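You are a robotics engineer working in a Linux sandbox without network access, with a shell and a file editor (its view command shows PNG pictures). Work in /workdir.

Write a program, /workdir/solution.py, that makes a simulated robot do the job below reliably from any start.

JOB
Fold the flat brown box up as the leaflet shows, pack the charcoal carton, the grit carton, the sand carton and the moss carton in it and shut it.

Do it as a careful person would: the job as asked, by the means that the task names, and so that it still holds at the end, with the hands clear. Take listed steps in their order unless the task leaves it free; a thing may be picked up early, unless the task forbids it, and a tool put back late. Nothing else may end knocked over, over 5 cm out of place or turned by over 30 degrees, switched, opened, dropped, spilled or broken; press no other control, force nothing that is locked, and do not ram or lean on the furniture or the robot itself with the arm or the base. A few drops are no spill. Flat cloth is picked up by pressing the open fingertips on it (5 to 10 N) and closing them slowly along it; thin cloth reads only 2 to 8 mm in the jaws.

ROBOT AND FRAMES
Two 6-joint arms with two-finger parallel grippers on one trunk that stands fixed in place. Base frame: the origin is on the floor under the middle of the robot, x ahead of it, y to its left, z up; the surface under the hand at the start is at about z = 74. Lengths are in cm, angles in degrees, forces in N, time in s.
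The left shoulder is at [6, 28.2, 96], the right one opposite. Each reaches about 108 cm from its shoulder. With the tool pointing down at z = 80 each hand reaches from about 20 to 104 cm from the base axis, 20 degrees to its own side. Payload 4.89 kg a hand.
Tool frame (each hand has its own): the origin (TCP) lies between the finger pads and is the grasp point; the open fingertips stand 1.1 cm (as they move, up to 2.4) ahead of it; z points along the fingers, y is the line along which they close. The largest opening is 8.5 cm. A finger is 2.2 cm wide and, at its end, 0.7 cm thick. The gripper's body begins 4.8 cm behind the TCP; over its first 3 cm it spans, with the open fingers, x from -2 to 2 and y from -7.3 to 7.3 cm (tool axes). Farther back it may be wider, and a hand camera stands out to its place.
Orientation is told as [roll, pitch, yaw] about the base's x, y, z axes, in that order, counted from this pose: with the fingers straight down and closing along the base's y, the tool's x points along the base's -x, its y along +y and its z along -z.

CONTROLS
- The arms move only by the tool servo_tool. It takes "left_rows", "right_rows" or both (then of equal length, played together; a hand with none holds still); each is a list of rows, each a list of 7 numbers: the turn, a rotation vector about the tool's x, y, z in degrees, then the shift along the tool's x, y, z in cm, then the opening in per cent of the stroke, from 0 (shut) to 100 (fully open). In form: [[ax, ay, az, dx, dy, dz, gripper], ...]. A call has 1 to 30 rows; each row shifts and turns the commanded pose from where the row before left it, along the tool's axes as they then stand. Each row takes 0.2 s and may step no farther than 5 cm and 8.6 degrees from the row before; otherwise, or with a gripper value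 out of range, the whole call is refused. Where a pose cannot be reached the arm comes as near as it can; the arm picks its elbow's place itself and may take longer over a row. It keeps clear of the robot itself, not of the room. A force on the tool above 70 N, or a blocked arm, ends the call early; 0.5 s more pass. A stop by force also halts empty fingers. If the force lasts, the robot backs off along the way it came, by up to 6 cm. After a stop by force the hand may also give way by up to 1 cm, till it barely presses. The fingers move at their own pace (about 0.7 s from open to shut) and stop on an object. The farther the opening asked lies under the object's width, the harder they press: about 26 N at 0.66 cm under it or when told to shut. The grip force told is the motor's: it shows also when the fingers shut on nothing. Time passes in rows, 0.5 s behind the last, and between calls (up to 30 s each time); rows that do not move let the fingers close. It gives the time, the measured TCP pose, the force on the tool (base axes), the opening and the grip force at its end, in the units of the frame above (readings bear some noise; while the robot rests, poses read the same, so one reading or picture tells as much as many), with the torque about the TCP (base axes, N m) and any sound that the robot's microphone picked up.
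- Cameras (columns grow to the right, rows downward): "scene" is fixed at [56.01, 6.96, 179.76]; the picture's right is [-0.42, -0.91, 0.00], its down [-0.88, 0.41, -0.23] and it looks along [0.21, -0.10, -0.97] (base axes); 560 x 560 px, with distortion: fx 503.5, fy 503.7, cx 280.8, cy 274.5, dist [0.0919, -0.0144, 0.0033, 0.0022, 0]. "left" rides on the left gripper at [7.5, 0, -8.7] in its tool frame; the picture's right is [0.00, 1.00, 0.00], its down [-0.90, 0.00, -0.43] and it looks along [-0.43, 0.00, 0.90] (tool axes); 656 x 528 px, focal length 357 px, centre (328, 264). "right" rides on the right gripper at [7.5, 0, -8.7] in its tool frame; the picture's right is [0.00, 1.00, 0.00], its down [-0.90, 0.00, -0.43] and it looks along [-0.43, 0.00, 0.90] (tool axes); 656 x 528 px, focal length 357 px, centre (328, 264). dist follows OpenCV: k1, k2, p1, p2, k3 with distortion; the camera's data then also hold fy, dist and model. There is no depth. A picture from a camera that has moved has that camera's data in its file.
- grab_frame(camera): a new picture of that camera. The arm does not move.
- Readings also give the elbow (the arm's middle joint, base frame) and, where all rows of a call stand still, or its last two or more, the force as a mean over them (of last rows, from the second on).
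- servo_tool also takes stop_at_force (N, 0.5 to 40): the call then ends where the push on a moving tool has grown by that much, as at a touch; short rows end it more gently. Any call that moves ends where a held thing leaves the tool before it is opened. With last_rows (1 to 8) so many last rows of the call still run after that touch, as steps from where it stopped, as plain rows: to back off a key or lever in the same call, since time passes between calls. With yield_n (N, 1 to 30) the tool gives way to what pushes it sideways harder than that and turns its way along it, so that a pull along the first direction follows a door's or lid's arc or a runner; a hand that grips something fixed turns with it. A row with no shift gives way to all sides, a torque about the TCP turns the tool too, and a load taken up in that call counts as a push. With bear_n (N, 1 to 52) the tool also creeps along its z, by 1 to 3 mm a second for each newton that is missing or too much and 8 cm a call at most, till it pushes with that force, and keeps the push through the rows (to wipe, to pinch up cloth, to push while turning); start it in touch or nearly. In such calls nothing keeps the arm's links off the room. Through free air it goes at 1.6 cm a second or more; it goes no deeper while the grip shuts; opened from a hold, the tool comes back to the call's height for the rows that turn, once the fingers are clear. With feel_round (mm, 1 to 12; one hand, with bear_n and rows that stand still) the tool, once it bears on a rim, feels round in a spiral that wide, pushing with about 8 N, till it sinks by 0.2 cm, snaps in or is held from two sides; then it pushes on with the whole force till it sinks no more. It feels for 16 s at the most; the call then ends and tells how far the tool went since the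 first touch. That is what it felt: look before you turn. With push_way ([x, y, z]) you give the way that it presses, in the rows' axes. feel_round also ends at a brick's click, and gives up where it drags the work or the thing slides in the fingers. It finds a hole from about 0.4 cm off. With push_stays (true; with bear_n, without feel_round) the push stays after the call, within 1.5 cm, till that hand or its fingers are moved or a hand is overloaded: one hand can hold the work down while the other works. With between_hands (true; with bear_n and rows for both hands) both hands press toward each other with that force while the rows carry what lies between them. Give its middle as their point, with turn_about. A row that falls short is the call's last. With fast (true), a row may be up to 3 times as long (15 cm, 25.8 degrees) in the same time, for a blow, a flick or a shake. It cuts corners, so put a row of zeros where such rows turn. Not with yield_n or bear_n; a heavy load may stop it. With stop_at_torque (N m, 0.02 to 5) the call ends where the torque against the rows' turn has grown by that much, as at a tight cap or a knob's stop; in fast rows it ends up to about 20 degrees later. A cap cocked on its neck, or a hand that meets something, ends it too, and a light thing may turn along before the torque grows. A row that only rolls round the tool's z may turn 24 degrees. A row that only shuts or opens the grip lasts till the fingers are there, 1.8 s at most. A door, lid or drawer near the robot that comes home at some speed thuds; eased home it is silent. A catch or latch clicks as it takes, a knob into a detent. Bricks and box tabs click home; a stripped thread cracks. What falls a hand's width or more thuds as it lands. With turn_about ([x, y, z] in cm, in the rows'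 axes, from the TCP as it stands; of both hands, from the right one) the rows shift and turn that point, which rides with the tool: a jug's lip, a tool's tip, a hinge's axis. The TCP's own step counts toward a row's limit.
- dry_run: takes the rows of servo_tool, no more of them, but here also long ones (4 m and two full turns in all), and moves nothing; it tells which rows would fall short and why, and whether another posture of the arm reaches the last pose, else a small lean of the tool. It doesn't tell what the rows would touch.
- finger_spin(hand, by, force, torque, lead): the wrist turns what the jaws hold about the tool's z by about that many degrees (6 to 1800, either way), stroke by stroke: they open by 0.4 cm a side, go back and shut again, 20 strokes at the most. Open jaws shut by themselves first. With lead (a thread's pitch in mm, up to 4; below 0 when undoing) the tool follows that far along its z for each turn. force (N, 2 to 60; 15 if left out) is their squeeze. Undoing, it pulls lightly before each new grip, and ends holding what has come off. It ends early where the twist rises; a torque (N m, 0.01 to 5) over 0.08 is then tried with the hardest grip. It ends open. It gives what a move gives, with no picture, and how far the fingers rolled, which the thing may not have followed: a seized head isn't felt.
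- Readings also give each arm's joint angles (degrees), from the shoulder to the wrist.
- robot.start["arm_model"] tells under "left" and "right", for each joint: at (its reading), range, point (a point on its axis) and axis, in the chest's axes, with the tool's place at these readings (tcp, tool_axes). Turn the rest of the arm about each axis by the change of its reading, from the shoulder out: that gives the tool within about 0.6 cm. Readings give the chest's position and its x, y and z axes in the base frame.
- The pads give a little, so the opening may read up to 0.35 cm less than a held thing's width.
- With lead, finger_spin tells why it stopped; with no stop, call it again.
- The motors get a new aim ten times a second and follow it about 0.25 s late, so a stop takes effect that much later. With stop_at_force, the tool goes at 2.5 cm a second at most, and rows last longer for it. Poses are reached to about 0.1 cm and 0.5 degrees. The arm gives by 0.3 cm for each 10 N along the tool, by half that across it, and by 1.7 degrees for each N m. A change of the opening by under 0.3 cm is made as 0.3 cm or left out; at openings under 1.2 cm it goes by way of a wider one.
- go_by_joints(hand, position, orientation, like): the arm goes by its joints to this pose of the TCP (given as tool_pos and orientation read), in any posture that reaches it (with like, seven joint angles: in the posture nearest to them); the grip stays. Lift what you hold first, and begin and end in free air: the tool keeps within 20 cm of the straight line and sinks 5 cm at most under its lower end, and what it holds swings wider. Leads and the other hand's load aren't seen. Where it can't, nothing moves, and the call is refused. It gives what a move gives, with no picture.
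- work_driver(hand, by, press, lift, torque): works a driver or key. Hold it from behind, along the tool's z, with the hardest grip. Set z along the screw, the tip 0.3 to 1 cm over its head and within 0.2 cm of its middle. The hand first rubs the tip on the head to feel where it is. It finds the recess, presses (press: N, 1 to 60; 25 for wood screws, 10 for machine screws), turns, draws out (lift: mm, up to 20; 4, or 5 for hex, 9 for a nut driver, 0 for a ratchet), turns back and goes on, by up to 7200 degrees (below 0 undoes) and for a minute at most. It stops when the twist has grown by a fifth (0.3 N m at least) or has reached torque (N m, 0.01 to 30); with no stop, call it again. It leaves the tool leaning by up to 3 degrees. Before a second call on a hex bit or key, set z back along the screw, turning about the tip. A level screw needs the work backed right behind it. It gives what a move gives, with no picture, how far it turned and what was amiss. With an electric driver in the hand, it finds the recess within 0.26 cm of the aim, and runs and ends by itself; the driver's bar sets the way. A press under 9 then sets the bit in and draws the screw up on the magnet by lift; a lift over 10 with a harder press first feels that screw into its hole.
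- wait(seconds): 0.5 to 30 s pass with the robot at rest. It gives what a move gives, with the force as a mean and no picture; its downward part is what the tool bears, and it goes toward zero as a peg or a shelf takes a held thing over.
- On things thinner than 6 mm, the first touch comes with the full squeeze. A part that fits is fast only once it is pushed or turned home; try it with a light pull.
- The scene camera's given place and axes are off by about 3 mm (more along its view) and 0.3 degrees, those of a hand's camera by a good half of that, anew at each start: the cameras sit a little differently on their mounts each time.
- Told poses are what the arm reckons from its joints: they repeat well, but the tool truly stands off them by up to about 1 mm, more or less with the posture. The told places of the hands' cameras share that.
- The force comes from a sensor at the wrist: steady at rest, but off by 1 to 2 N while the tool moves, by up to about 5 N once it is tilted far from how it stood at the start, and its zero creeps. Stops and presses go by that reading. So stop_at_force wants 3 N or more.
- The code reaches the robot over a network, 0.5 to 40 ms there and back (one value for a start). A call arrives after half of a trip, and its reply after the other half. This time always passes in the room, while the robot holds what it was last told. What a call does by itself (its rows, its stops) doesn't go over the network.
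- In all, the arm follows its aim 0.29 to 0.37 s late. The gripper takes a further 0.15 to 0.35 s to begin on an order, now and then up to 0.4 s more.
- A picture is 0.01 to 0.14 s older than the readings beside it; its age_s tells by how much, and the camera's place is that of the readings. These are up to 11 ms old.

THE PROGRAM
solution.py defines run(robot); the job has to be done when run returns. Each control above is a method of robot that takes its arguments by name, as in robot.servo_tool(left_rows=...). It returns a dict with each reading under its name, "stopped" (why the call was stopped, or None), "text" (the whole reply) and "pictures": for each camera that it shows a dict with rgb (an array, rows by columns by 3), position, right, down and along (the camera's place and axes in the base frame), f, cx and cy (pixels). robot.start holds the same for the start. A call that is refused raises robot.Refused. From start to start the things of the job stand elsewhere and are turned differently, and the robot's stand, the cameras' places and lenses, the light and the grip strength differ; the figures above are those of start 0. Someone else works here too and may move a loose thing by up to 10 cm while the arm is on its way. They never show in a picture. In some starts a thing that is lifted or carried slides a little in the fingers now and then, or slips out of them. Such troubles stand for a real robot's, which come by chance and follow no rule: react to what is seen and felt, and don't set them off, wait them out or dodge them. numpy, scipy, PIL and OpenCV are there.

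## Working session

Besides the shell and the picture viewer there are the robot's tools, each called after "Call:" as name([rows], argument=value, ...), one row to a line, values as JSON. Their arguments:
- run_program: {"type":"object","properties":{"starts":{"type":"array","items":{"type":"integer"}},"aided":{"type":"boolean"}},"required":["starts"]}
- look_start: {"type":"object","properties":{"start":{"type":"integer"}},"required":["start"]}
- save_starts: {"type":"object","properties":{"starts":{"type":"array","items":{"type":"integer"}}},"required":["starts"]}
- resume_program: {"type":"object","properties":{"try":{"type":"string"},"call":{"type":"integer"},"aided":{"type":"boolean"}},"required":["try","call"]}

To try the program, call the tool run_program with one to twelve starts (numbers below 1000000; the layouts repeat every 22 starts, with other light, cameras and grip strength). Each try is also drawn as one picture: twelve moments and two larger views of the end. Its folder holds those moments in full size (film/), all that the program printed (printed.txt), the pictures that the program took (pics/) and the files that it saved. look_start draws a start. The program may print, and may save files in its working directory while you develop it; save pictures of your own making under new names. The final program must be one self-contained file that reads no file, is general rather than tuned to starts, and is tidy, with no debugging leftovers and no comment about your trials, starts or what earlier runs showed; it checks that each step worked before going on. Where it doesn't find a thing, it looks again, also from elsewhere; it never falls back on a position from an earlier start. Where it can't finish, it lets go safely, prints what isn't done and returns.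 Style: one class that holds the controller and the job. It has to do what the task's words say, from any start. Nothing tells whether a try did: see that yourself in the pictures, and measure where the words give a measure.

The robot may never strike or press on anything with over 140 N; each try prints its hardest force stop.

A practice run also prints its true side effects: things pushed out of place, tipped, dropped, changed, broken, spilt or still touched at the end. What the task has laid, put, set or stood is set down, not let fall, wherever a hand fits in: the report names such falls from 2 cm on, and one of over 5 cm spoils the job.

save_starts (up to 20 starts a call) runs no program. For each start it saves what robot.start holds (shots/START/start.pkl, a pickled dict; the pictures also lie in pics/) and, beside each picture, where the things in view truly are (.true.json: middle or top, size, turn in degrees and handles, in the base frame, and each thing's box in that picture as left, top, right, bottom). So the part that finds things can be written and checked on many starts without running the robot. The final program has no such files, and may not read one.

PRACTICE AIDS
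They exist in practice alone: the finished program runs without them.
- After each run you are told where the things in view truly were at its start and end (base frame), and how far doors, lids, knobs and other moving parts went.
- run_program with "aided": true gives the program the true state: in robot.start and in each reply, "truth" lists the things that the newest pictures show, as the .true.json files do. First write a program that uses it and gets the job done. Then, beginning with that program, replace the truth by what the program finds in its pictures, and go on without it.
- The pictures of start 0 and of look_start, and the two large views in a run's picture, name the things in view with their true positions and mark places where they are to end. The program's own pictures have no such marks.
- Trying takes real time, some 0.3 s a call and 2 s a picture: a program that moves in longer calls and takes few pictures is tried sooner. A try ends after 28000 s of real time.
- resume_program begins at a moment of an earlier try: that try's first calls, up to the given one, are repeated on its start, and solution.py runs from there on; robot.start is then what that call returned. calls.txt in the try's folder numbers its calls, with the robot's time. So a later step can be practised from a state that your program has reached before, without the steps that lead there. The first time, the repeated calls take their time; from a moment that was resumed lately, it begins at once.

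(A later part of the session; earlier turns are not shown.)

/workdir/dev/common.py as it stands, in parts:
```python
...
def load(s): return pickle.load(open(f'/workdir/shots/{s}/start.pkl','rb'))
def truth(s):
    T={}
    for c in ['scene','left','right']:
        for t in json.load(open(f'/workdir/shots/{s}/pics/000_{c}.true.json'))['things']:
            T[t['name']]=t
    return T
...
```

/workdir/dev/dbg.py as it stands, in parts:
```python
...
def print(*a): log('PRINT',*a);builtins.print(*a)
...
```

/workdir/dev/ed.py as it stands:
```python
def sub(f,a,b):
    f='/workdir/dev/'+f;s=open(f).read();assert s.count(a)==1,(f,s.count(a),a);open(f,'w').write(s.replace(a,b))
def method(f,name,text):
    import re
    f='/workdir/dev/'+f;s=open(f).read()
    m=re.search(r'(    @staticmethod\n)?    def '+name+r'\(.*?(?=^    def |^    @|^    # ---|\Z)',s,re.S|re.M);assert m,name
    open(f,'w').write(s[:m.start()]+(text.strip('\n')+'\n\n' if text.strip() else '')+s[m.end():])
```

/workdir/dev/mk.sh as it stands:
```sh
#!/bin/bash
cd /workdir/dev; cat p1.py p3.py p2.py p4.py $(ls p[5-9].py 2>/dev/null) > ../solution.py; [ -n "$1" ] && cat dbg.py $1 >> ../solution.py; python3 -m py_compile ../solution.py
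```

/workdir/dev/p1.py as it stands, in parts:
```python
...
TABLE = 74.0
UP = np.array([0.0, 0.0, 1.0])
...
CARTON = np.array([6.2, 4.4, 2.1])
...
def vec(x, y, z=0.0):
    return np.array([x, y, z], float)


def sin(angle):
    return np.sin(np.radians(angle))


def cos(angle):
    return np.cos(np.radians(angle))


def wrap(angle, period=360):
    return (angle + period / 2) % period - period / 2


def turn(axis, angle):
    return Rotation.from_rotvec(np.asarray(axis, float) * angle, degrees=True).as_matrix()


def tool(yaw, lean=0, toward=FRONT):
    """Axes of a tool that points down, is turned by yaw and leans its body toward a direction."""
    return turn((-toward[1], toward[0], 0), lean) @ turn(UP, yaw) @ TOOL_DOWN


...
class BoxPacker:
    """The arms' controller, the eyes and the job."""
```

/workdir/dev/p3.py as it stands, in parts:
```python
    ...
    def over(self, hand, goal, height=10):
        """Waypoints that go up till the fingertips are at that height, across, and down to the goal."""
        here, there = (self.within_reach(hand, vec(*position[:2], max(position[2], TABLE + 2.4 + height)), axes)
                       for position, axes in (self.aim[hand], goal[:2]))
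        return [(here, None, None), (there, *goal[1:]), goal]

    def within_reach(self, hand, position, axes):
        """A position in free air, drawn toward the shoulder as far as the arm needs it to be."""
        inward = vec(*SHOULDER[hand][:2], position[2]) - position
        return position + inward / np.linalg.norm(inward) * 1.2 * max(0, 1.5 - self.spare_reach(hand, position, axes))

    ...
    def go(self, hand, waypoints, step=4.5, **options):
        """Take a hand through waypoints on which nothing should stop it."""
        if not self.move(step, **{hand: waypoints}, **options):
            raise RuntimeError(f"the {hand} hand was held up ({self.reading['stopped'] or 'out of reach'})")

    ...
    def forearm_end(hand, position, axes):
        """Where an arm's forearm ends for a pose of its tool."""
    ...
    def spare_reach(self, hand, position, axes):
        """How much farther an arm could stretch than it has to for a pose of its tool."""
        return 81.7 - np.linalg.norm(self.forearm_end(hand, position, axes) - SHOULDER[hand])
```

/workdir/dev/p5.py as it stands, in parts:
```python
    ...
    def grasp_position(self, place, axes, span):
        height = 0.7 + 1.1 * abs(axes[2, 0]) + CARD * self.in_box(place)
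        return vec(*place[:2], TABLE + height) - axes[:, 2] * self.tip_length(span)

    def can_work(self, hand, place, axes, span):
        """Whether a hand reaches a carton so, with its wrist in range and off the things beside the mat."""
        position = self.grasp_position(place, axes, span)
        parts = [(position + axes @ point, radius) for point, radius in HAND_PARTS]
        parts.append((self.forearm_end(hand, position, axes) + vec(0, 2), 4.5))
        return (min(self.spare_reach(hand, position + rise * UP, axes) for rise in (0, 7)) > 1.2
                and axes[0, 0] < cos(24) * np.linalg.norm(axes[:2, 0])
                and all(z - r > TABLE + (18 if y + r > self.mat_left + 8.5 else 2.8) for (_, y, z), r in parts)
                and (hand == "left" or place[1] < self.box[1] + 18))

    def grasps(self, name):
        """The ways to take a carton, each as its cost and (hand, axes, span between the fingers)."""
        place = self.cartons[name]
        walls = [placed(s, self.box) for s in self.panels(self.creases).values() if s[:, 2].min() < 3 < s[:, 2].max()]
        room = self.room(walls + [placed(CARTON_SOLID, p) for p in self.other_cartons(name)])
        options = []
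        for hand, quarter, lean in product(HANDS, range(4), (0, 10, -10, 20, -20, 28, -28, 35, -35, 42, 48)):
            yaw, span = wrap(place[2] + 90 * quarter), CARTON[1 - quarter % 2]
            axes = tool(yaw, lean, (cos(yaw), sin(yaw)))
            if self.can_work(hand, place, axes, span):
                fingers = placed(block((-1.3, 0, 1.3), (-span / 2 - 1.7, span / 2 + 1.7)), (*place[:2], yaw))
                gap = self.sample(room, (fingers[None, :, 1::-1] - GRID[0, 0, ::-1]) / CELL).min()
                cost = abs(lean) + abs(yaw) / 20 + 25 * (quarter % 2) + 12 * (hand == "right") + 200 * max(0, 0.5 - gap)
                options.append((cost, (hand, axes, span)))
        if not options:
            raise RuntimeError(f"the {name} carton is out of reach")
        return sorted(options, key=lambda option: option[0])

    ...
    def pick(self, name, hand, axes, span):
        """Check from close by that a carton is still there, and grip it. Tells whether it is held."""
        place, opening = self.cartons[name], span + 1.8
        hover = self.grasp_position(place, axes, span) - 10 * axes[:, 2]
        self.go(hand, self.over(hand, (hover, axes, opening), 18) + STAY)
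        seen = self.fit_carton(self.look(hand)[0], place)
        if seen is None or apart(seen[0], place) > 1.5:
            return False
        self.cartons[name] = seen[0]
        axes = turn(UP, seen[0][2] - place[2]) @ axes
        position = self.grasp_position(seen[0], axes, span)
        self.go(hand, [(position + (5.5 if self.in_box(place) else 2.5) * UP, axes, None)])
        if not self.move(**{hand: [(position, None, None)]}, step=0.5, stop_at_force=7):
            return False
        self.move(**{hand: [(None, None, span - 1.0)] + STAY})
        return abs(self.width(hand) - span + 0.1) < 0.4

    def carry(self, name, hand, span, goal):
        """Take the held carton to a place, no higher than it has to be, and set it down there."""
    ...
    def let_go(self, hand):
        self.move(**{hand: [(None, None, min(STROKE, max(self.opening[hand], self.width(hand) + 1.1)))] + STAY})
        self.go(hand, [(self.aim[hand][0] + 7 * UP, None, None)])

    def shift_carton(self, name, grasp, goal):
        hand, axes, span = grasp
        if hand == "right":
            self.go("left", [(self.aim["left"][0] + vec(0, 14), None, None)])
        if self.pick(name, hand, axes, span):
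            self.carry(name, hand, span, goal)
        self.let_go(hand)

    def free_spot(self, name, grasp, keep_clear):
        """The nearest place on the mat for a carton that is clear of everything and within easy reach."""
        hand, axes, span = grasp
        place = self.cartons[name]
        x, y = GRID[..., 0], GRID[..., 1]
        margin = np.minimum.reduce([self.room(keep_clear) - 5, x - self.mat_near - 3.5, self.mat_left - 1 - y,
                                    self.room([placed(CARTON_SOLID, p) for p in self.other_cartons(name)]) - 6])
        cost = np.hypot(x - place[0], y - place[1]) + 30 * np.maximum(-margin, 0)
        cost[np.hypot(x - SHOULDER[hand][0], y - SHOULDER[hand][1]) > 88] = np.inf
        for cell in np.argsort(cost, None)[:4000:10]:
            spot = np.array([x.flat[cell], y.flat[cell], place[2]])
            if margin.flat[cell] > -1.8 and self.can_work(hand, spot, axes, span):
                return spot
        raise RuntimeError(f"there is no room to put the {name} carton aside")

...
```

```bash
cd /workdir/dev && cat p6.py; cat dbg.py x2.py
```

```text
    # ------------------------------------------------------------------ folding

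    def pull_blank(self):
        """Slide the blank to where both hands reach all of it, its near side over the table's edge."""
        x = self.mat_near + 7
        left_hand_limit = max(-22, -22 + 0.7 * (x - 69))
        self.bench = np.array([x, max(self.box[1] - 3, left_hand_limit), 0])
        spots = np.array([(-1, 9, 0), (-1, -20, 0)])
        axes = tool(-60, 28, (-0.7, 0.7)), tool(60)
        for _ in range(10):
            if all(abs(self.bench - self.box) < (1.3, 1.5, 3)):
                return
            self.clear_bench()
            # The fingertips slip on the card, so they go half as far again as it should.
            travel = self.to_box(placed(spots, self.bench)) - spots
            travel *= min(1, 13 / np.linalg.norm(travel, axis=1).max())
            shares = np.linspace(-0.2, 1.3, int(np.linalg.norm(travel, axis=1).max() / 0.6) + 3)
            steps = [(-0.2, z) for z in (1.5, 0.5, 0)] + [(s, -0.45) for s in shares] + [(1.3, z) for z in (-0.45, 0.5, 24, 24)]
            ways = [[self.at(spots[i] + s * travel[i] + z * UP, axes[i], facing=UP) for s, z in steps] for i in (0, 1)]
            self.go_both(*[self.over(hand, way[0]) for hand, way in zip(HANDS, ways)])
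            self.go_both(*ways)
            if not self.see_box(self.look(*CAMERAS), spread=35):
                self.find_things()
        raise RuntimeError("the blank could not be slid into reach")

    def pin(self, hand, spot, axes, lookout, approach=None):
        """Hold the card down with one hand while the other finds out exactly where it lies."""
        other = HANDS[1 - HANDS.index(hand)]
        point, view = lookout
        for attempt in range(4):
            self.release(other)
            self.release(hand)
            self.go(other, self.over(other, self.at(vec(*point) + attempt * vec(-2, 0, 3), view)))
            above = self.at((*spot, 2), axes, facing=UP)
            self.go(hand, [self.at(p, axes) for p in approach] + [above] if approach else self.over(hand, above))
            self.press(hand, spot, axes)
            if self.see_box(self.look(other, "scene")) and apart(self.tip(hand), spot) < 1.5:
                return
        raise RuntimeError("the box was not found under the holding hand")

    def crack(self, hand, crease, out, length, axes, push, angle):
        """Bend a flat panel up a little: push on its edge, and let friction carry the edge up."""
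        def edge(r, z):
            return self.at(crease + r * out + z * UP, axes, facing=out)

        way = self.over(hand, edge(length + 0.9, 1), 8)
        for attempt in range(4):
            self.go(hand, way + [edge(length + 0.9, z) for z in (0.3, -0.1, -0.1)])
            zero, radius, depth = self.force(hand) @ out, length - 0.05 * push, -0.15
            for _ in range(4):
                self.go(hand, [edge(radius, depth)] * 2, step=0.4)
                missing, height = push + 1.5 * attempt - (self.force(hand) @ out - zero), self.tip(hand)[2]
                if missing < 2 and height < 0.06:
                    break
                radius -= np.clip(0.055 * missing, 0, 0.45)
                depth -= max(0, height)
            arc = np.linspace(0, angle, int(length * angle / 25))[1:]
            self.go(hand, [edge(radius * cos(a), depth + radius * sin(a)) for a in arc])
            carried = self.force(hand) @ out - zero > 2.5
            self.go(hand, [edge(length + 1.5, length * sin(angle)), edge(length + 1.5, 0.5)], step=2)
            if carried:
                return
            way = []
        raise RuntimeError("a panel's edge could not be lifted")

    def swing(self, crease, out, length, axes, radius, start, end, drift=0.0):
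        """Waypoints that push a cracked panel upright, and those that lay it over from there."""
        def face(a):
            along, normal = out * cos(a) + UP * sin(a), out * sin(a) - UP * cos(a)
            return self.at(crease + vec(0, drift, CARD / 2) + radius * along + CARD / 2 * normal, axes, facing=out)

        def rising(a):
            height = CARD / 2 + max(0.3, radius - length * (1 - sin(a)))
            aside = drift * np.interp(a, (50, 90), (0, 1))
            return self.at(crease + out * (length * cos(a) + CARD / 2) + vec(0, aside, height), axes, facing=out)

        return [rising(a) for a in np.arange(start, 90, 30 / length)], [face(a) for a in np.linspace(90, end, 10)]

    def fold_over(self, name, along, push, end, dwell, drift=0.0):
        """Fold a flat panel far past upright with the right hand, so that it springs back to upright."""
        _, way, corners = PANELS[name]
        out, length, axes = vec(*way), max(d for d, _ in corners) - corners[0][0], tool(90)
        crease, radius = out * corners[0][0] + vec(0, along), 0.76 * length
        self.crack("right", crease, out, length, axes, push, 50)
        rising, laying = self.swing(crease, out, length, axes, radius, 15, end, drift)
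        self.go("right", rising + laying + STAY * dwell, step=1.2)
        self.go("right", laying[::-3] + [self.at(crease + 4 * out + vec(0, drift, radius + 0.5), axes, facing=out)], step=2)
        self.creases[name] = 90

    def raise_sides(self):
        self.pin("left", (0, 2), tool(-90, 38), ((0, -22, 24), tool(90)))
        for name in ("near side", "far side"):
            self.fold_over(name, along=-1, push=18, end=183, dwell=30)

    def fold_ear(self, hand, side, end, lean):
        """Sweep an ear inward round its upright crease, well past square."""
        axes, way = tool(0, lean, (0, end)), []
        for a in np.linspace(-55, 170, 19):
            along, normal = vec(-side * sin(a), end * cos(a)), vec(side * cos(a), end * sin(a))
            crease = vec(side * 8.75, end * 8.35, np.interp(a, (40, 90), (1.1, 2.5)))
            point = crease + np.interp(a, (30, 90), (4.8, 4)) * along + CARD / 2 * normal
            way.append(self.at(point, axes, facing=normal, thick=1.25))
        self.go(hand, self.over(hand, way[0], 8))
        self.go(hand, way + STAY * 5, step=1.3)
        self.go(hand, way[:12:-2] + [(way[14][0] + 6 * UP, None, None)], step=2)

    def fold_ears(self):
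        for side in (1, -1):
            self.fold_ear("right", side, -1, 12)
        self.creases.update({"near back ear": 90, "far back ear": 90, "near front ear": -44, "far front ear": -44})
        self.landmarks = ("floor", "front wall", "wall top", "inner wall") + COVER
        self.pin("right", (0, -3.5), tool(90, 35, BACK), ((1, 18, 20), tool(0)))
        for side in (1, -1):
            self.fold_ear("left", side, 1, 24)
        self.creases.update({"near front ear": 90, "far front ear": 90})

    def raise_front_wall(self):
        crease, out, length = vec(0, 8.65), vec(*FRONT), 11.05
        self.crack("left", crease, out, length, tool(0), 15, 40)
        rising, laying = self.swing(crease, out, length, tool(0), 9.5, 8, 90)
        self.go("left", rising + laying[:1] + STAY * 2, step=1.2)
        self.go("left", [self.at((0, 12, 9), tool(0)), self.at((0, 12, 4), tool(0)),
                         self.at((0, 8.7, 4), tool(0, 15), facing=out)], step=1)
        self.creases["front wall"] = 90

    def roll_front_wall(self):
        """Roll the inner wall down over the ears with one finger while the other backs the front wall."""
        def fork(v, z, lean, opening):
            axes = tool(0, lean)
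            return self.at(vec(0, v, z) + axes[:, 1] * opening / 2, axes, opening)

        self.go("left", [self.at((0, 8.7, 9.3), tool(0, 15), facing=FRONT)], step=1)
        self.go("left", [fork(9.4, 9.3, 15, opening) for opening in np.linspace(0.42, 4.2, 10)])
        arc = [fork(8.55 - 3.6 * sin(a) + 0.15 * cos(a), 5.6 + 3.6 * cos(a) + 0.15 * sin(a), 15, 4.2) for a in range(0, 91, 15)]
        self.go("left", arc + STAY, step=0.6)
        self.go("left", [fork(4.9, z, lean, 4.2) for z, lean in ((4.8, 12), (3.8, 6), (2.8, 0))], step=0.5)
        for waypoint in (fork(5.6, 2.2, 0, 3.2), fork(6, 0.9, 0, 2.8)):
            self.move(left=[waypoint] * 3, step=0.3)
        for v in (7.8, 8.0, 8.2, 8.35, 8.5, 8.65):
            self.move(left=[self.at((0, v, 0.8), tool(0))] * 4)
            if v > 8.1 and self.width("left") < 1.1:
                break
        if not 0.7 < self.width("left") < 1.1:
            raise RuntimeError("the inner wall did not come down against the front wall")
        self.creases.update({"wall top": 90, "inner wall": 90})

    def make_room_for_lid(self):
        """Slide the box leftward by its pinched front wall, so that both hands can get at the lid."""
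        grip = self.tip("left")
        self.move(left=[self.at(grip, tool(0))])
        self.release("right")
        self.go("right", self.over("right", self.at((0, -16, 24), tool(90))))
        self.box = self.bench + (0.7, 10, 0)
        self.move(left=[self.at(grip + 0.05 * UP, tool(0))] + STAY, step=1.5)
        self.landmarks = COVER
        self.see_box(self.look("right", "scene"))
        self.go("right", [self.at((0, -16, 9), tool(90, 30, BACK))])
        self.press("right", (0, -13), tool(90, 30, BACK))

    def lock_tabs(self):
        """Press on the top of the double wall till both its tabs have clicked home."""
        self.move(left=[(None, None, 2.2)] + STAY)
        self.go("left", [self.at((0, 8.35, 6.8), tool(0), 2.2), (None, None, 0.0)] + STAY)
        for u in (0, 4.7, -4.7, 0):
            self.go("left", [self.at((u, 8, z), tool(0)) for z in (6.6, 5.9, 5.6, 5.3, 5.1, 4.9, 4.9, 4.9)])
            self.go("left", [self.at((u, 8, 6.6), tool(0))])
            if self.clicks >= 2:
                return
        raise RuntimeError("the tabs did not click home")

    def raise_back_wall(self):
        """Crease the back wall: it stays pinned to the table while the tray is stood up against it."""
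        def tray_at(angle, gap=-0.6):
            normal = vec(0, cos(angle), sin(angle))
            point = vec(0, -8.65, CARD / 2) + (17.45 + gap) * normal + 2.5 * vec(0, -sin(angle), cos(angle))
            return self.at(point, tool(0, 30), facing=normal)

        self.go("left", [self.at((0, 12, 6.6), tool(0, 30)), tray_at(0, 1), tray_at(0, 0), tray_at(0)])
        self.go("left", [tray_at(a) for a in range(5, 96, 5)] + STAY * 15)
        self.go("left", [tray_at(a) for a in range(90, 44, -5)])
        self.go("left", [tray_at(45, 2), tray_at(45, 8)])

    def fold_wings_and_flap(self):
        hold = tool(0, 42)
        self.pin("left", (0, -21.5), hold, ((0, -33, 20), tool(90)), approach=[(0, 5, 24), (0, -10, 20), (0, -19, 5)])
        for name in ("near wing", "far wing"):
            self.fold_over(name, along=-22.5, push=15, end=174, dwell=5, drift=-3)
            self.go("right", [self.at((u, -32, 8), tool(90)) for u in (self.tip("right")[0], 13)])
        self.fold_over("flap", along=0, push=15, end=155, dwell=5)
        self.go("right", self.over("right", self.at((0, -33, 16), tool(90))))
        self.release("left")
        self.go("left", [self.at((0, -19, 8), hold)], step=1)
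        self.go("left", [self.at((0, -10, 20), tool(0, 30))])
        self.creases["back wall"] = 25
        self.landmarks = TRAY


# ---------------- dev only
import sys,pickle,builtins,traceback
np.set_printoptions(precision=2,suppress=True,linewidth=200)
_f=open('log.txt','w')
def log(*a):
    _f.write(' '.join(map(str,a))+'\n');_f.flush()
def print(*a): log('PRINT',*a);builtins.print(*a)
class Spy:
    def __init__(s,r): s.r=r;s.start=r.start;s.Refused=r.Refused;s.T={};s.n=0;s.note(r.start);s.pics=[];s.job=None
    def note(s,r):
        t=r.get('truth') or []
        for x in (t if isinstance(t,list) else t['things']): s.T[x['name']]=x
    def hinges(s):
        b=s.T.get('flat brown box')
        if not b: return ''
        return f"true {b['centre']} {wrap(b['yaw']-180):.0f} tilt {b['tilt']} "+' '.join(''.join(w[0] for w in n[15:].split()).upper()+'=%.0f'%t['now'] for n,t in sorted(s.T.items()) if 'now' in t and 'box' in n and abs(t['now'])>1)
    def where(s): return '>'.join(f'{f.name}:{f.lineno}' for f in traceback.extract_stack()[:-2] if f.filename==__file__ and f.name not in('move','go','go_both','run','<listcomp>','look','wrapped'))[-60:]
    def grab_frame(s,camera):
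        r=s.r.grab_frame(camera=camera);s.n+=1;s.note(r);j=s.job
        s.pics.append(dict(n=s.n,cam=camera,where=s.where(),T=dict(s.T),box=j.box.copy(),creases=dict(j.creases),width={h:j.width(h) for h in HANDS},mat=(j.mat_near,j.mat_left),packed=list(j.packed)))
        pickle.dump(s.pics,open('pics.pkl','wb'))
        return r
    def wait(s,**k): s.n+=1;return s.r.wait(**k)
    def servo_tool(s,**k):
        r=s.r.servo_tool(**k);s.n+=1;j=s.job;j.reading=r
        o=f"{s.n} t={r['time_s']:.0f} {s.where()}"
        for h in HANDS:
            if h+'_rows' in k: o+=f" {h[0]} {j.tip(h)} F{j.force(h).round(1)} w{j.width(h)}"
        x=[l for l in r['text'].split('\n') if any(w in l for w in('heard','leant','short'))]
        log(o,r['stopped'] or '',*x)
        return r
def _wrap(name,after):
    f=getattr(BoxPacker,name)
    def wrapped(s,*a,**k):
        r=f(s,*a,**k);after(s,r,*a);return r
    setattr(BoxPacker,name,wrapped)
_wrap('see_box',lambda s,r,*a:log('  BOX',r,s.box,s.robot.hinges()))
_wrap('see_cartons',lambda s,r,*a:log('  CARTONS',r,*[f"{k} {p}"+(f" e{p[:2]-s.robot.T[k+' carton']['centre'][:2]}" if k+' carton' in s.robot.T else '') for k,p in s.cartons.items()]))
def make(robot):
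    spy=Spy(robot);spy.job=BoxPacker(spy);return spy.job
def _peek(s,r,*a):
    if 'truth' in s.robot.start: s.robot.grab_frame('scene');s.robot.grab_frame('left' if 'left' in s.pressing else 'right');log('  ==',a,s.robot.hinges())
for _n in ('fold_over','fold_ear','raise_front_wall','roll_front_wall','lock_tabs','raise_back_wall','fold_wings_and_flap'): _wrap(_n,_peek)
_wrap('calibrate',lambda s,r,*a:log('  CAL',s.box,*s.mount_error.values()))
def run(robot):
    c=make(robot)
    if hasattr(robot,'mock'): robot.patch(c,globals())
    try: c.work()
    except Exception: print(traceback.format_exc()[-1500:])
```

```bash
cd /workdir/dev && cat mock.py allmock.sh common.py data.py ed.py last.sh kin.py; ls /workdir /workdir/runs | head -80
```

```text
import sys,os,json,importlib.util
from kin import *
from common import load,truth
class Mock:
    class Refused(Exception): pass
    def __init__(s,n):
        s.start=load(n);s.T=truth(n);s.start['truth']=list(s.T.values());s.F=min(t['centre'][1] for c in ['scene','left','right'] for t in json.load(open(f'/workdir/shots/{n}/pics/000_{c}.true.json'))['things'] if t['name']=='finial');s.n=0;s.t=0;s.st={};s.mock=True
        if len(sys.argv)>3: s.T['flat brown box'].update(centre=[float(sys.argv[2]),float(sys.argv[3]),74.15],yaw=180)
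        for h in('left','right'):
            s.st[h]=dict(p=np.array(s.start[h+'_tool_pos']),R=Rot.from_euler('xyz',s.start[h+'_orientation'],degrees=True).as_matrix()@R0,g=100,q=np.array(s.start[h+'_joint angles'])[IDX])
    def reply(s):
        r=dict(s.start,pictures={},time_s=round(s.t,1),text='')
        for h,d in s.st.items():
            r[h+'_tool_pos']=list(d['p']);r[h+'_orientation']=list(Rot.from_matrix(d['R']@R0).as_euler('xyz',degrees=True));r[h+'_width']=d['g']*.085
            q=list(d['q']);q.insert(2,0);r[h+'_joint angles']=q
        f=sys._getframe()
        while f:
            n,L=f.f_code.co_name,f.f_locals
            if n=='press': r[L['hand']+'_force']=[0,0,35]
            if n=='crack' and 'zero' in L: r[L['hand']+'_force']=list(L['out']*20)
            if n=='roll_front_wall' and 'v' in L: r['left_width']=.9
            if n=='pick' and 'position' in L: r[L['hand']+'_width']=L['span']
            f=f.f_back
        return r
    def servo_tool(s,left_rows=None,right_rows=None,**kw):
        s.n+=1;rows={h:r for h,r in(('left',left_rows),('right',right_rows)) if r};n=len(next(iter(rows.values())));assert 1<=n<=30 and all(len(r)==n for r in rows.values())
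        worst=99;err=0;el=180;low=999;w5=1;wall=99;tab=99
        for i in range(n):
            for h in rows:
                r=np.array(rows[h][i]);d=s.st[h];assert np.linalg.norm(r[:3])<=8.6 and np.linalg.norm(r[3:6])<=5 and 0<=r[6]<=100,r
                d['p']=d['p']+d['R']@r[3:6];d['R']=d['R']@Rot.from_rotvec(r[:3],degrees=True).as_matrix();d['g']=r[6]
                d['q'],e=ik(h,d['p'],d['R'],d['q']);err=max(err,e);el=min(el,d['q'][2]);w5=min(w5,abs(np.sin(np.radians(d['q'][4]))))
            S={h:spheres(h,d['q'],d['g']) for h,d in s.st.items()}
            worst=min(worst,gap(S['left'],S['right']))
            wall=min(wall,(S['right'][:,1]-S['right'][:,3]).min()-s.F+111)
            for a in S.values():
                a=a[(a[:,3]>1.5)&(a[:,0]+a[:,3]>59)]
                if len(a): tab=min(tab,(a[:,2]-a[:,3]).min()-74)
            low=min(low,gap(S['left'],np.array([(x+5*(int(sys.argv[1]) in(4,7,16)),s.F+3.1,z,1) for x in(81.8,86.4,91,95.6) for z in range(75,90,2)])))
        s.t+=.2*n+.5
        if worst<1.5 or err>.1 or el<18 or low<2.5 or w5<.3 or wall<3 or tab<.5:
            import traceback
            st=[f'{f.name}:{f.lineno}' for f in traceback.extract_stack()[3:-3] if f.name!='wrapped']
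            print(f'call {s.n} {list(rows)} gap {worst:.1f} err {err:.1f} elbow {el:.0f} post {low:.1f} w5 {w5:.2f} wall {wall:.0f} tab {tab:.1f}',' '.join(st),[d['q'].round().tolist() for d in s.st.values()] if err>.1 else '')
        return s.reply()
    def wait(s,seconds): s.t+=seconds;return s.reply()
    def grab_frame(s,camera): return dict(truth=s.start['truth'],pictures={camera:s.start['pictures'][camera]},stopped=None,text='')
    def patch(s,c,G):
        b=s.T['flat brown box'];S=dict(box=np.array([*b['centre'][:2],G['wrap'](b['yaw']-180)]));C={k[:-7]:np.array([*t['centre'][:2],t['yaw']]) for k,t in s.T.items() if 'carton' in k}
        s.c=c;c.look=lambda *a:[None]*len(a);c.calibrate=lambda p:0
        c.mat_near=66.5 if int(sys.argv[1]) in(4,7,16) else 61.8;c.mat_left=s.F-8.3
        def see_box(p,spread=0):
            if c.bench is None: c.box=S['box']
            elif spread==35: c.box=c.box+.8*(c.bench-c.box)
            return True
        def see_cartons(p): c.cartons={k:v.copy() for k,v in C.items() if k not in c.packed};return True
        c.see_box=see_box;c.see_cartons=see_cartons;c.fit_carton=lambda p,q:(q,0,1)
        f=c.shift_carton
        def shift(n,g,goal): f(n,g,goal);s.notes.append(f"{n[:2]}:{g[0][0]}{np.degrees(np.arcsin(g[1][2,0])):.0f}"+('L' if g[2]>5 else '')+('' if c.in_box(goal) else f'>({goal[0]:.0f},{goal[1]:.0f})'));C[n]=np.array(goal)
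        c.shift_carton=shift;s.notes=[];c.clicks=2
        for k,v in dict(crease_angle=lambda *a,**k:None).items(): setattr(c,k,v)
if __name__=='__main__':
    os.makedirs('/tmp/mock',exist_ok=True);os.chdir('/tmp/mock')
    sp=importlib.util.spec_from_file_location('sol','/workdir/solution.py');m=importlib.util.module_from_spec(sp);sp.loader.exec_module(m)
    r=Mock(int(sys.argv[1]));m.run(r);print(sys.argv[1],'calls',r.n,'t',round(r.t),*r.notes)
for n in $(seq 0 21); do echo $n; done | xargs -P2 -I{} sh -c 'python3 mock.py {} > /tmp/mock_{}.txt 2>&1'; for n in $(seq 0 21); do grep -v -E "The box is| calls " /tmp/mock_$n.txt | cut -c1-170 | tail -4 | sed "s/^/$n: /"; done
import json,pickle,numpy as np,cv2
def load(s): return pickle.load(open(f'/workdir/shots/{s}/start.pkl','rb'))
def truth(s):
    T={}
    for c in ['scene','left','right']:
        for t in json.load(open(f'/workdir/shots/{s}/pics/000_{c}.true.json'))['things']:
            T[t['name']]=t
    return T
def project(p,P):
    P=np.asarray(P,float)-np.asarray(p['position'])
    x=P@np.asarray(p['right']);y=P@np.asarray(p['down']);z=P@np.asarray(p['along'])
    x=x/z;y=y/z
    if p.get('dist') is not None:
        k1,k2,p1,p2,k3=p['dist'];r=x*x+y*y;k=1+k1*r+k2*r*r+k3*r**3
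        x,y=x*k+2*p1*x*y+p2*(r+2*x*x),y*k+p1*(r+2*y*y)+2*p2*x*y
    return np.stack([p['cx']+p['f']*x,p['cy']+p.get('fy',p['f'])*y],-1)
def Rz(a):
    a=np.radians(a);return np.array([[np.cos(a),-np.sin(a),0],[np.sin(a),np.cos(a),0],[0,0,1]])
def rect(p,c,yaw,ur,vr,z,res=0.04):
    # picture: columns = -v , rows = -u (as seen by the robot from above)
    v=np.arange(vr[1],vr[0],-res);u=np.arange(ur[1],ur[0],-res)
    V,U=np.meshgrid(v,u)
    P=np.stack([U,V,0*U],-1)@Rz(yaw).T+[c[0],c[1],z]
    q=project(p,P).astype(np.float32)
    return cv2.remap(p['rgb'],q[...,0],q[...,1],cv2.INTER_CUBIC)
def loadpic(path):
    p=json.load(open(path.replace('.png','.json')));p['rgb']=cv2.imread(path)[:,:,::-1].copy()
    for k in ['position','right','down','along']: p[k]=np.array(p[k])
    return p
import glob,os,sys,time
from common import *
exec(''.join(open(f'/workdir/dev/{f}').read() for f in ['p1.py','p3.py','p2.py','p4.py']+sorted(os.path.basename(g) for g in glob.glob('/workdir/dev/p[5-9].py'))))
np.set_printoptions(precision=2,suppress=True,linewidth=200)
def groups(run):
    L=pickle.load(open(run+'/pics.pkl','rb'));fs=sorted(f for f in glob.glob(run+'/pics/*.png'));fs=fs[len(fs)-len(L):];G=[]
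    for e,f in zip(L,fs):
        assert e['cam'] in f,(e['cam'],f)
        e['file']=f
        if G and G[-1][-1]['n']==e['n']-1 and e['cam'] not in [g['cam'] for g in G[-1]]: G[-1].append(e)
        else: G.append([e])
    return G
def setup(g):
    B=BoxPacker.__new__(BoxPacker);e=g[-1]
    B.width=lambda h:e['width'][h];B.box=e['box'].copy();B.creases=e['creases'];B.packed=e['packed'];B.mat_near,B.mat_left=e['mat'];B.cartons={}
    P=[B.analyse(loadpic(x['file']),x['cam']) for x in g]
    if B.mat_near is None: B.measure_mat(P[:2])
    T=e['T'];b=T.get('flat brown box')
    return B,P,(np.array([*b['centre'][:2],wrap(b['yaw']-180)]) if b else None),{k[:-7]:np.array([*t['centre'][:2],t['yaw']]) for k,t in T.items() if 'carton' in k}
def sub(f,a,b):
    f='/workdir/dev/'+f;s=open(f).read();assert s.count(a)==1,(f,s.count(a),a);open(f,'w').write(s.replace(a,b))
def method(f,name,text):
    import re
    f='/workdir/dev/'+f;s=open(f).read()
    m=re.search(r'(    @staticmethod\n)?    def '+name+r'\(.*?(?=^    def |^    @|^    # ---|\Z)',s,re.S|re.M);assert m,name
    open(f,'w').write(s[:m.start()]+(text.strip('\n')+'\n\n' if text.strip() else '')+s[m.end():])
#!/bin/bash
cd /workdir; date +%T; for d in $(ls -d runs/* | sort -V | tail -${1:-1}); do echo $d; cut -c1-220 $d/log.txt | grep -v truth | sed -e "s/ LFE=90//;s/ RFE=90//;s/ LS=90//;s/ RS=90//;s/ FW=90//"; done
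import numpy as np,pickle
from scipy.spatial.transform import Rotation as Rot
R0=np.diag([-1.,1,-1])
M=pickle.load(open('/workdir/shots/0/start.pkl','rb'))['arm_model']
IDX=[0,1,3,4,5,6]
def rod(a,t):
    K=np.array([[0,-a[2],a[1]],[a[2],0,-a[0]],[-a[1],a[0],0]]);return np.eye(3)+np.sin(t)*K+(1-np.cos(t))*K@K
def fk(h,q):
    m=M[h];R=np.eye(3);t=np.array([0,0,96.]);P=[];A=[]
    for k,i in enumerate(IDX):
        a=np.array(m['axis'][i]);a=a/np.linalg.norm(a);p=np.array(m['point'][i])
        P.append(R@p+t);A.append(R@a)
        r=rod(a,np.radians(q[k]-m['at'][i]));t=t+R@(p-r@p);R=R@r
    return R@np.array(m['tcp'])+t,R@np.array(m['tool_axes']).T,np.array(P),np.array(A)
def ik(h,p,R,q):
    q=np.array(q,float);rg=np.array(M[h]['range'])[IDX]
    for it in range(40):
        p0,R0_,P,A=fk(h,q)
        e=np.r_[p-p0,30*Rot.from_matrix(R@R0_.T).as_rotvec()]
        if np.linalg.norm(e)<.01: break
        J=np.vstack([np.cross(A,p0-P).T,30*A.T])
        d=np.degrees(np.linalg.solve(J.T@J+.5*np.eye(6),J.T@e))
        q=np.clip(q+d*min(1,15/np.abs(d).max()),rg[:,0],rg[:,1])
    return q,np.linalg.norm(e)
def spheres(h,q,g=0):
    p,R,P,A=fk(h,q);S=[]
    def cap(a,b,r):
        for t in np.linspace(0,1,max(2,int(np.linalg.norm(b-a)/2))): S.append([*(a+(b-a)*t),r])
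    n=P[4]-P[3];n/=np.linalg.norm(n);m=P[5]-P[4];m-=R[:,2]*(m@R[:,2]);w=P[4]+m;m/=np.linalg.norm(m)
    cap(P[2],P[3],4.2);cap(P[3]-n*3,P[4],4.2);cap(P[4]-m*3,w,4.2);cap(w-R[:,2]*3,p-R[:,2]*11,4.1)
    T=lambda *a:p+R@np.array(a)
    cap(T(3,0,-12),T(8,0,-9.7),1);S.append([*T(8,0,-9.7),2]);cap(T(-4,0,-9),T(-4,0,-11),2)
    o=g/100*4.25
    for s in(1,-1):
        cap(T(0,s*(o+.5),1.4-g*.013),T(0,s*(o+.6),-2),1.1);cap(T(0,s*(o+1.8),-2.8),T(0,s*(5+o*.25),-6.5-o*.4),1.6);cap(T(0,s*2,-6),T(0,s*2,-9),2.2)
    return np.array(S)
def gap(a,b):
    return (np.linalg.norm(a[:,None,:3]-b[None,:,:3],axis=2)-a[:,None,3]-b[None,:,3]).min()
/workdir:
__pycache__
dev
pics
runs
shots
solution.py
start0

/workdir/runs:
003_start0
004_start17
005_start17
006_start17
007_start17
008_start17
009_start17
010_start17
011_start17
012_start17
013_start17
014_start17
014_start8
015_start17
016_start17
017_start17
018_start17
019_start17
020_start17
021_start17
022_start17
023_start17
024_start17
025_start17
026_start17
027_start17
028_start17
029_start17
030_start11
030_start15
030_start19
030_start2
030_start20
030_start3
030_start4
030_start6
```

View /workdir/start0/pics/000_scene.png

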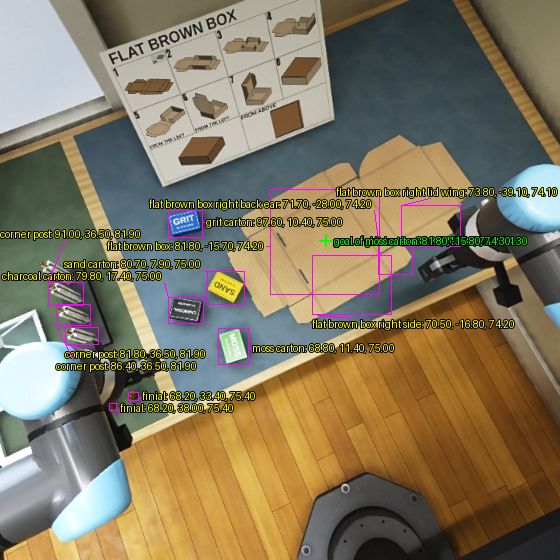

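```bash
cd /workdir/dev && python3 - <<'E'
from common import *
for s in range(22):
    T=truth(s);F=min(t['centre'][1] for c in ['scene','left','right'] for t in json.load(open(f'/workdir/shots/{s}/pics/000_{c}.true.json'))['things'] if t['name']=='finial')
    b=T['flat brown box']
    print(s,'F',F,'box',b['centre'][:2],round((b['yaw'])%360-180),*[f"{k[:2]}({t['centre'][0]:.0f},{t['centre'][1]:.0f},{t['yaw']:.0f})" for k,t in T.items() if k.endswith('carton')])
print(set(truth(4)))
E
```

```text
0 F 33.4 box [81.8, -15.7] 6 ch(80,17,56) gr(98,10,-100) sa(81,8,39) mo(69,11,173)
1 F 33.4 box [73.1, -14.1] 10 ch(69,13,-4) gr(82,13,149) sa(68,26,-3) mo(100,4,-60)
2 F 23.4 box [75.2, -25.1] -30 ch(87,8,85) gr(67,2,25) sa(98,-3,-178) mo(97,10,-1)
3 F 33.4 box [81.4, -26.2] -13 ch(82,3,33) gr(78,26,-109) sa(87,18,-117) mo(69,4,73)
4 F 28.4 box [82.4, -21.9] 20 ch(80,9,-121) gr(91,4,-106) sa(90,20,-145) mo(100,6,72)
5 F 23.4 box [79.3, -21.8] -14 ch(70,16,89) gr(64,-5,-106) sa(87,13,-29) mo(77,4,129)
6 F 38.4 box [77.9, -4.4] 29 ch(78,20,-8) gr(88,18,172) sa(82,29,-57) mo(98,21,-51)
7 F 28.4 box [83.4, -17.4] 16 ch(74,8,-117) gr(88,18,-14) sa(94,8,78) mo(73,21,161)
8 F 43.4 box [75.6, -1.2] 18 ch(71,27,168) gr(85,31,-104) sa(102,23,-171) mo(91,17,6)
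9 F 38.4 box [82.4, -18.9] -2 ch(66,31,60) gr(74,21,60) sa(67,1,22) mo(83,22,-56)
10 F 33.4 box [80.1, -17.9] -1 ch(80,21,-110) gr(78,7,168) sa(65,9,-124) mo(100,16,-89)
11 F 23.4 box [76.6, -22.6] 2 ch(71,15,-111) gr(67,1,-38) sa(88,2,-140) mo(96,-10,151)
12 F 23.4 box [75.6, -23.9] 28 ch(76,5,45) gr(89,5,-86) sa(76,17,6) mo(97,-4,22)
13 F 33.4 box [79.4, -14.2] 31 ch(89,8,163) gr(89,20,18) sa(100,17,0) mo(72,21,-76)
14 F 33.4 box [79.9, -12.8] -17 ch(66,5,-163) gr(66,15,-28) sa(83,15,45) mo(95,15,51)
15 F 23.4 box [77.3, -26.6] -16 ch(73,2,73) gr(83,17,156) sa(86,3,-106) mo(93,15,97)
16 F 28.4 box [84.3, -21.4] 16 ch(81,22,58) gr(100,4,-124) sa(84,14,9) mo(74,10,6)
17 F 43.4 box [80.2, -7.4] -6 ch(67,17,89) gr(84,20,-45) sa(81,36,-126) mo(100,22,-151)
18 F 33.4 box [76.5, -12.6] 16 ch(69,27,163) gr(75,13,120) sa(95,8,-163) mo(103,16,-178)
19 F 43.4 box [84.6, -5.8] -22 ch(64,4,83) gr(76,23,-15) sa(94,25,40) mo(67,26,-156)
20 F 23.4 box [75.9, -30.9] 3 ch(64,-3,-47) gr(82,2,167) sa(73,3,132) mo(92,8,-104)
21 F 28.4 box [81.3, -23.6] -1 ch(81,16,-110) gr(74,6,140) sa(102,11,119) mo(88,5,-83)
{'grit carton', 'sand carton', 'finial', 'flat brown box right side', 'flat brown box', 'moss carton', 'flat brown box inside', 'corner post', 'charcoal carton', 'flat brown box right front ear', 'top frame'}
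```

```bash
cd /workdir/dev && python3 - <<'E'
from ed import *
sub('p5.py','for rise in (0, 7)) > 1.2','for rise in (0, 3)) > 1.0')
sub('p5.py','(18 if y + r','(17 if y + r')
sub('p5.py','(0, 10, -10, 20, -20, 28, -28, 35, -35, 42, 48)','range(-48, 49, 4)')
sub('p5.py','''        self.go(hand, [(self.aim[hand][0] + 7 * UP, None, None)])
''','''        position, axes = self.aim[hand]
        self.go(hand, [(position + 3 * UP, None, None), (self.within_reach(hand, position + 7 * UP, axes), None, None)])
''')
method('p5.py','shift_carton','''
    def shift_carton(self, name, grasp, goal):
        hand, axes, span = grasp
        lookout = self.aim["right"]
        if hand == "right":
            self.go("left", [(self.aim["left"][0] + vec(0, 14), None, None)])
        if self.pick(name, hand, axes, span):
            self.carry(name, hand, span, goal)
        self.let_go(hand)
        if hand == "right":
            self.go(hand, self.over(hand, (*lookout, None), 14))
''')
sub('p5.py','''        for cell in np.argsort(cost, None)[:4000:10]:
            spot = np.array([x.flat[cell], y.flat[cell], place[2]])
''','''        for cell, twist in product(np.argsort(cost, None)[:5000:20], (0, 30, -30)):
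            spot = np.array([x.flat[cell], y.flat[cell], place[2] + twist])
''')
sub('p5.py','self.can_work(hand, spot, axes, span):','self.can_work(hand, spot, turn(UP, twist) @ axes, span):')
E
./mk.sh x2.py && time sh allmock.sh; grep -h " calls " /tmp/mock_*.txt | sort -n
```

```text
1: call 133 ['right'] gap 26.3 err 0.0 elbow 18 post 24.4 w5 0.99 wall 44 tab 3.5 pack:689 shift:59 shift_carton:634 pick:602 
1: call 134 ['right'] gap 27.4 err 0.0 elbow 18 post 24.4 w5 0.99 wall 44 tab 3.5 pack:689 shift:59 shift_carton:634 pick:604 
2: call 135 ['left'] gap 25.6 err 0.0 elbow 18 post 7.5 w5 0.98 wall 33 tab 3.9 pack:689 shift:59 shift_carton:634 pick:602 
2: call 136 ['left'] gap 26.6 err 0.0 elbow 18 post 7.5 w5 0.98 wall 33 tab 3.9 pack:689 shift:59 shift_carton:634 pick:604 
4: Stopped because the moss carton is out of reach. Not done: packing the cartons, shutting the lid.
11: call 132 ['left'] gap 28.3 err 0.4 elbow 2 post 17.4 w5 1.00 wall 33 tab 13.7 pack:689 shift:59 shift_carton:634 pick:594 go:209 [[17.0, 79.0, 2.0, 80.0, 90.0, 57.0], [-6
11: call 133 ['left'] gap 30.3 err 0.0 elbow 14 post 10.7 w5 1.00 wall 33 tab 6.6 pack:689 shift:59 shift_carton:634 pick:601 go:209 
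12: call 115 ['left'] gap 28.7 err 0.0 elbow 8 post 12.9 w5 1.00 wall 33 tab 14.1 pack:689 shift:59 shift_carton:634 pick:594 go:209 
12: call 116 ['left'] gap 32.6 err 0.0 elbow 16 post 10.0 w5 1.00 wall 33 tab 6.6 pack:689 shift:59 shift_carton:634 pick:601 go:209 
15: call 125 ['left'] gap 41.7 err 0.0 elbow 52 post 2.3 w5 1.00 wall 33 tab 6.6 pack:689 shift:59 shift_carton:634 pick:601 go:209 
15: call 126 ['left'] gap 42.5 err 0.0 elbow 55 post 2.3 w5 1.00 wall 33 tab 4.1 pack:689 shift:59 shift_carton:634 pick:602 
15: call 142 ['left'] gap 28.7 err 0.0 elbow 9 post 7.2 w5 1.00 wall 33 tab 14.1 pack:689 shift:59 shift_carton:634 pick:594 go:209 
15: call 143 ['left'] gap 42.6 err 0.0 elbow 17 post 4.5 w5 1.00 wall 33 tab 6.6 pack:689 shift:59 shift_carton:634 pick:601 go:209 
16: call 118 ['right'] gap 33.6 err 0.0 elbow 18 post 25.9 w5 0.88 wall 46 tab 3.4 pack:689 shift:59 shift_carton:634 pick:602 
16: call 119 ['right'] gap 34.6 err 0.0 elbow 18 post 25.9 w5 0.88 wall 46 tab 3.4 pack:689 shift:59 shift_carton:634 pick:604 
18: call 114 ['left', 'right'] gap -0.0 err 0.0 elbow 23 post 28.8 w5 0.96 wall 28 tab 14.4 pack:690 find_things:527 survey:492 go_both:213 
18: Stopped because the moss carton is out of reach. Not done: packing the cartons, shutting the lid.
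21: call 124 ['left'] gap 20.4 err 0.0 elbow 5 post 12.2 w5 0.84 wall 28 tab 11.0 pack:689 shift:59 shift_carton:634 pick:594 go:209 
0 calls 160 t 372 ch:l0 gr:l-16L>(89,14) gr:l0 sa:l0 mo:l0
1 calls 159 t 368 ch:l0 gr:l0 sa:l0 mo:r-36L>(86,-6) mo:l-8
2 calls 169 t 391 gr:l0>(67,7) ch:l0 gr:l0 sa:l-32>(85,4) sa:l0 mo:l-16
3 calls 160 t 376 mo:l0>(69,7) ch:l0 gr:l0 sa:l0 mo:l0
4 calls 138 t 317 ch:l0 gr:r-20 sa:l0
5 calls 160 t 375 gr:l0>(66,7) ch:l0 gr:l0 sa:l0 mo:l0
6 calls 151 t 359 ch:l0 gr:l0 sa:l0 mo:l-12
7 calls 169 t 389 ch:l0>(74,10) ch:l0 gr:l0 sa:l-8L>(88,11) sa:l0 mo:l0
8 calls 151 t 359 ch:l0 gr:l0 sa:l-16 mo:l0
9 calls 160 t 376 sa:l0>(67,7) ch:l0 gr:l0 sa:l0 mo:l0
10 calls 160 t 372 ch:l0 gr:l0 sa:l0 mo:l-16L>(91,19) mo:l0
11 calls 161 t 372 gr:l0>(65,7) ch:l0 gr:l0 sa:l0 mo:r-16
12 calls 162 t 378 ch:l0 gr:l0 sa:l0L>(76,14) sa:l0 mo:r-20
13 calls 151 t 360 ch:l0 gr:l0 sa:l-16 mo:l0
14 calls 160 t 374 ch:l0>(75,19) ch:l0 gr:l0 sa:l0 mo:l-16
15 calls 160 t 375 ch:l0>(76,5) ch:l0 gr:l4 sa:l0 mo:l0
16 calls 164 t 383 ch:l0 gr:r44>(91,-20) gr:r0 sa:l0 mo:l0
17 calls 151 t 358 ch:l0 gr:l0 sa:l0 mo:l-16
18 calls 136 t 314 ch:l20 gr:l0 sa:l-12
19 calls 160 t 377 ch:l0>(85,20) ch:l0 gr:l0 sa:l0 mo:l0
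20 calls 178 t 401 sa:l0>(73,7) ch:l0>(66,12) ch:l0 gr:l0 sa:l0 mo:l-4L>(88,10) mo:l0
21 calls 160 t 376 ch:l0 gr:l0 sa:l40L>(90,15) sa:l0 mo:l0
real	0m41.037s
user	1m18.323s
sys	0m1.551s
```

```bash
cd /workdir/dev && cat > t.py <<'E'
from data import *
B=BoxPacker.__new__(BoxPacker)
for n,F,box,pl in((4,28.4,(74,-9,0),(100,6,72)),(18,33.4,(69.5,-5.6,0),(103,16,-178))):
    T=truth(n)['moss carton'];pl=np.array([*T['centre'][:2],T['yaw']]);print(pl)
    B.box=np.array(box,float);B.mat_left=F-8.3
    for q in range(4):
        yaw,span=wrap(pl[2]+90*q),CARTON[1-q%2]
        if abs(yaw)>60: continue
        for lean in range(-20,-33,-2):
            ax=tool(yaw,lean,(cos(yaw),sin(yaw)));p=B.grasp_position(pl,ax,span)
            print(n,round(yaw),lean,np.array([B.spare_reach('left',p+r*UP,ax) for r in(0,3)]),B.forearm_end('left',p,ax))
E
python3 t.py; python3 - <<'E'
import json
for c in ['scene','left','right']:
    for t in json.load(open(f'/workdir/shots/4/pics/000_{c}.true.json'))['things']:
        if 'carton' not in t['name'] and 'box' not in t['name']: print(c,t['name'],t.get('centre'),t.get('size'))
E
```

```text
[99.8  6.5 72. ]
4 -18 -20 [0.75 0.69] [85.07 24.65 96.17]
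4 -18 -22 [1.48 1.44] [84.37 24.88 95.55]
4 -18 -24 [2.19 2.17] [83.69 25.11 94.91]
4 -18 -26 [2.86 2.87] [83.04 25.32 94.25]
4 -18 -28 [3.5  3.54] [82.4  25.54 93.56]
4 -18 -30 [4.11 4.18] [81.8  25.74 92.85]
4 -18 -32 [4.69 4.78] [81.22 25.94 92.11]
[ 102.7   16.  -178. ]
18 2 -20 [0.61 0.53] [86.28 30.57 96.53]
18 2 -22 [1.31 1.26] [85.57 30.54 95.91]
18 2 -24 [1.99 1.96] [84.87 30.5  95.27]
18 2 -26 [2.64 2.63] [84.21 30.46 94.6 ]
18 2 -28 [3.25 3.27] [83.56 30.43 93.91]
18 2 -30 [3.83 3.88] [82.94 30.38 93.19]
18 2 -32 [4.38 4.46] [82.35 30.34 92.46]
scene finial [73.2, 28.4, 75.4] [1.5, 1.5, 2.9]
scene finial [73.2, 33.0, 75.4] [1.5, 1.5, 2.9]
scene finial [77.8, 28.4, 75.4] [1.5, 1.5, 2.9]
scene finial [77.8, 33.0, 75.4] [1.5, 1.5, 2.9]
scene corner post [86.8, 31.5, 81.9] [1.6, 1.6, 14.8]
scene corner post [91.4, 31.5, 81.9] [1.6, 1.6, 14.8]
scene top frame [77.2, 47.2, 74.5] [18.4, 13.4, 1.0]
scene corner post [96.0, 31.5, 81.9] [1.6, 1.6, 14.8]
left finial [73.2, 28.4, 75.4] [1.5, 1.5, 2.9]
left finial [73.2, 33.0, 75.4] [1.5, 1.5, 2.9]
left finial [77.8, 28.4, 75.4] [1.5, 1.5, 2.9]
left finial [77.8, 33.0, 75.4] [1.5, 1.5, 2.9]
left corner post [86.8, 31.5, 81.9] [1.6, 1.6, 14.8]
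left corner post [91.4, 31.5, 81.9] [1.6, 1.6, 14.8]
left top frame [77.2, 47.2, 74.5] [18.4, 13.4, 1.0]
left corner post [96.0, 31.5, 81.9] [1.6, 1.6, 14.8]
right finial [73.2, 28.4, 75.4] [1.5, 1.5, 2.9]
right finial [73.2, 33.0, 75.4] [1.5, 1.5, 2.9]
right finial [77.8, 28.4, 75.4] [1.5, 1.5, 2.9]
right finial [77.8, 33.0, 75.4] [1.5, 1.5, 2.9]
right corner post [86.8, 31.5, 81.9] [1.6, 1.6, 14.8]
right corner post [91.4, 31.5, 81.9] [1.6, 1.6, 14.8]
right top frame [77.2, 47.2, 74.5] [18.4, 13.4, 1.0]
right corner post [96.0, 31.5, 81.9] [1.6, 1.6, 14.8]
```

```bash
cd /workdir/dev && python3 - <<'E'
from ed import *
sub('p5.py','''                and all(z - r > TABLE + (17 if y + r > self.mat_left + 8.5 else 2.8) for (_, y, z), r in parts)
''','''                and all(z - r > TABLE + 2.8 for (_, _, z), r in parts)
                and all(np.hypot(max(self.mat_left + 10 - y, 0), max(z - TABLE - 16, 0)) > r + 1.3 for (_, y, z), r in parts)
''')
sub('p5.py','range(-48, 49, 4)','range(-48, 49, 2)')
sub('p5.py','hover = self.grasp_position(place, axes, span) - 10 * axes[:, 2]','hover = self.within_reach(hand, self.grasp_position(place, axes, span) - 10 * axes[:, 2], axes)')
sub('p5.py','for rise in (0, 3)) > 1.0','for rise in (0, 3)) > 1.1')
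sub('mock.py',"if err>.1 else '')","if err>.1 else [d['p'].round().tolist() for d in s.st.values()] if worst<1.5 else '')")
sub('mock.py','el<18','el<16')
E
./mk.sh x2.py && time sh allmock.sh; grep -h " calls " /tmp/mock_*.txt | sort -n | grep -E "^(1|2|4|16|18|21) "
```

```text
15: call 125 ['left'] gap 42.2 err 0.0 elbow 59 post 2.1 w5 1.00 wall 33 tab 6.6 pack:690 shift:59 shift_carton:635 pick:602 go:209 
15: call 126 ['left'] gap 42.9 err 0.0 elbow 61 post 2.1 w5 1.00 wall 33 tab 4.1 pack:690 shift:59 shift_carton:635 pick:603 
15: call 128 ['left'] gap 11.3 err 0.0 elbow 52 post 2.4 w5 1.00 wall 33 tab 7.3 pack:690 shift:59 shift_carton:636 carry:622 
18: call 114 ['left', 'right'] gap 1.4 err 0.0 elbow 25 post 28.8 w5 0.98 wall 28 tab 14.4 pack:691 find_things:527 survey:492 go_both:213 [[74.0, 14.0, 114.0], [74.0, -30.0,
21: call 124 ['left'] gap 20.4 err 0.0 elbow 5 post 12.2 w5 0.84 wall 28 tab 11.0 pack:690 shift:59 shift_carton:635 pick:595 go:209 
1 calls 159 t 368 ch:l0 gr:l0 sa:l0 mo:r-38L>(86,-6) mo:l-8
2 calls 169 t 390 gr:l0>(67,7) ch:l0 gr:l0 sa:l-34>(85,4) sa:l0 mo:l-14
4 calls 162 t 375 ch:l0 gr:r-18 sa:l0 mo:l-22L>(88,11) mo:l0
16 calls 164 t 383 ch:l0 gr:r46>(91,-20) gr:r0 sa:l0 mo:l0
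18 calls 160 t 373 ch:l14 gr:l0 sa:l-12 mo:l-22>(91,19) mo:l0
21 calls 160 t 376 ch:l0 gr:l0 sa:l40L>(90,15) sa:l0 mo:l0
real	0m43.443s
user	1m21.259s
sys	0m1.479s
```

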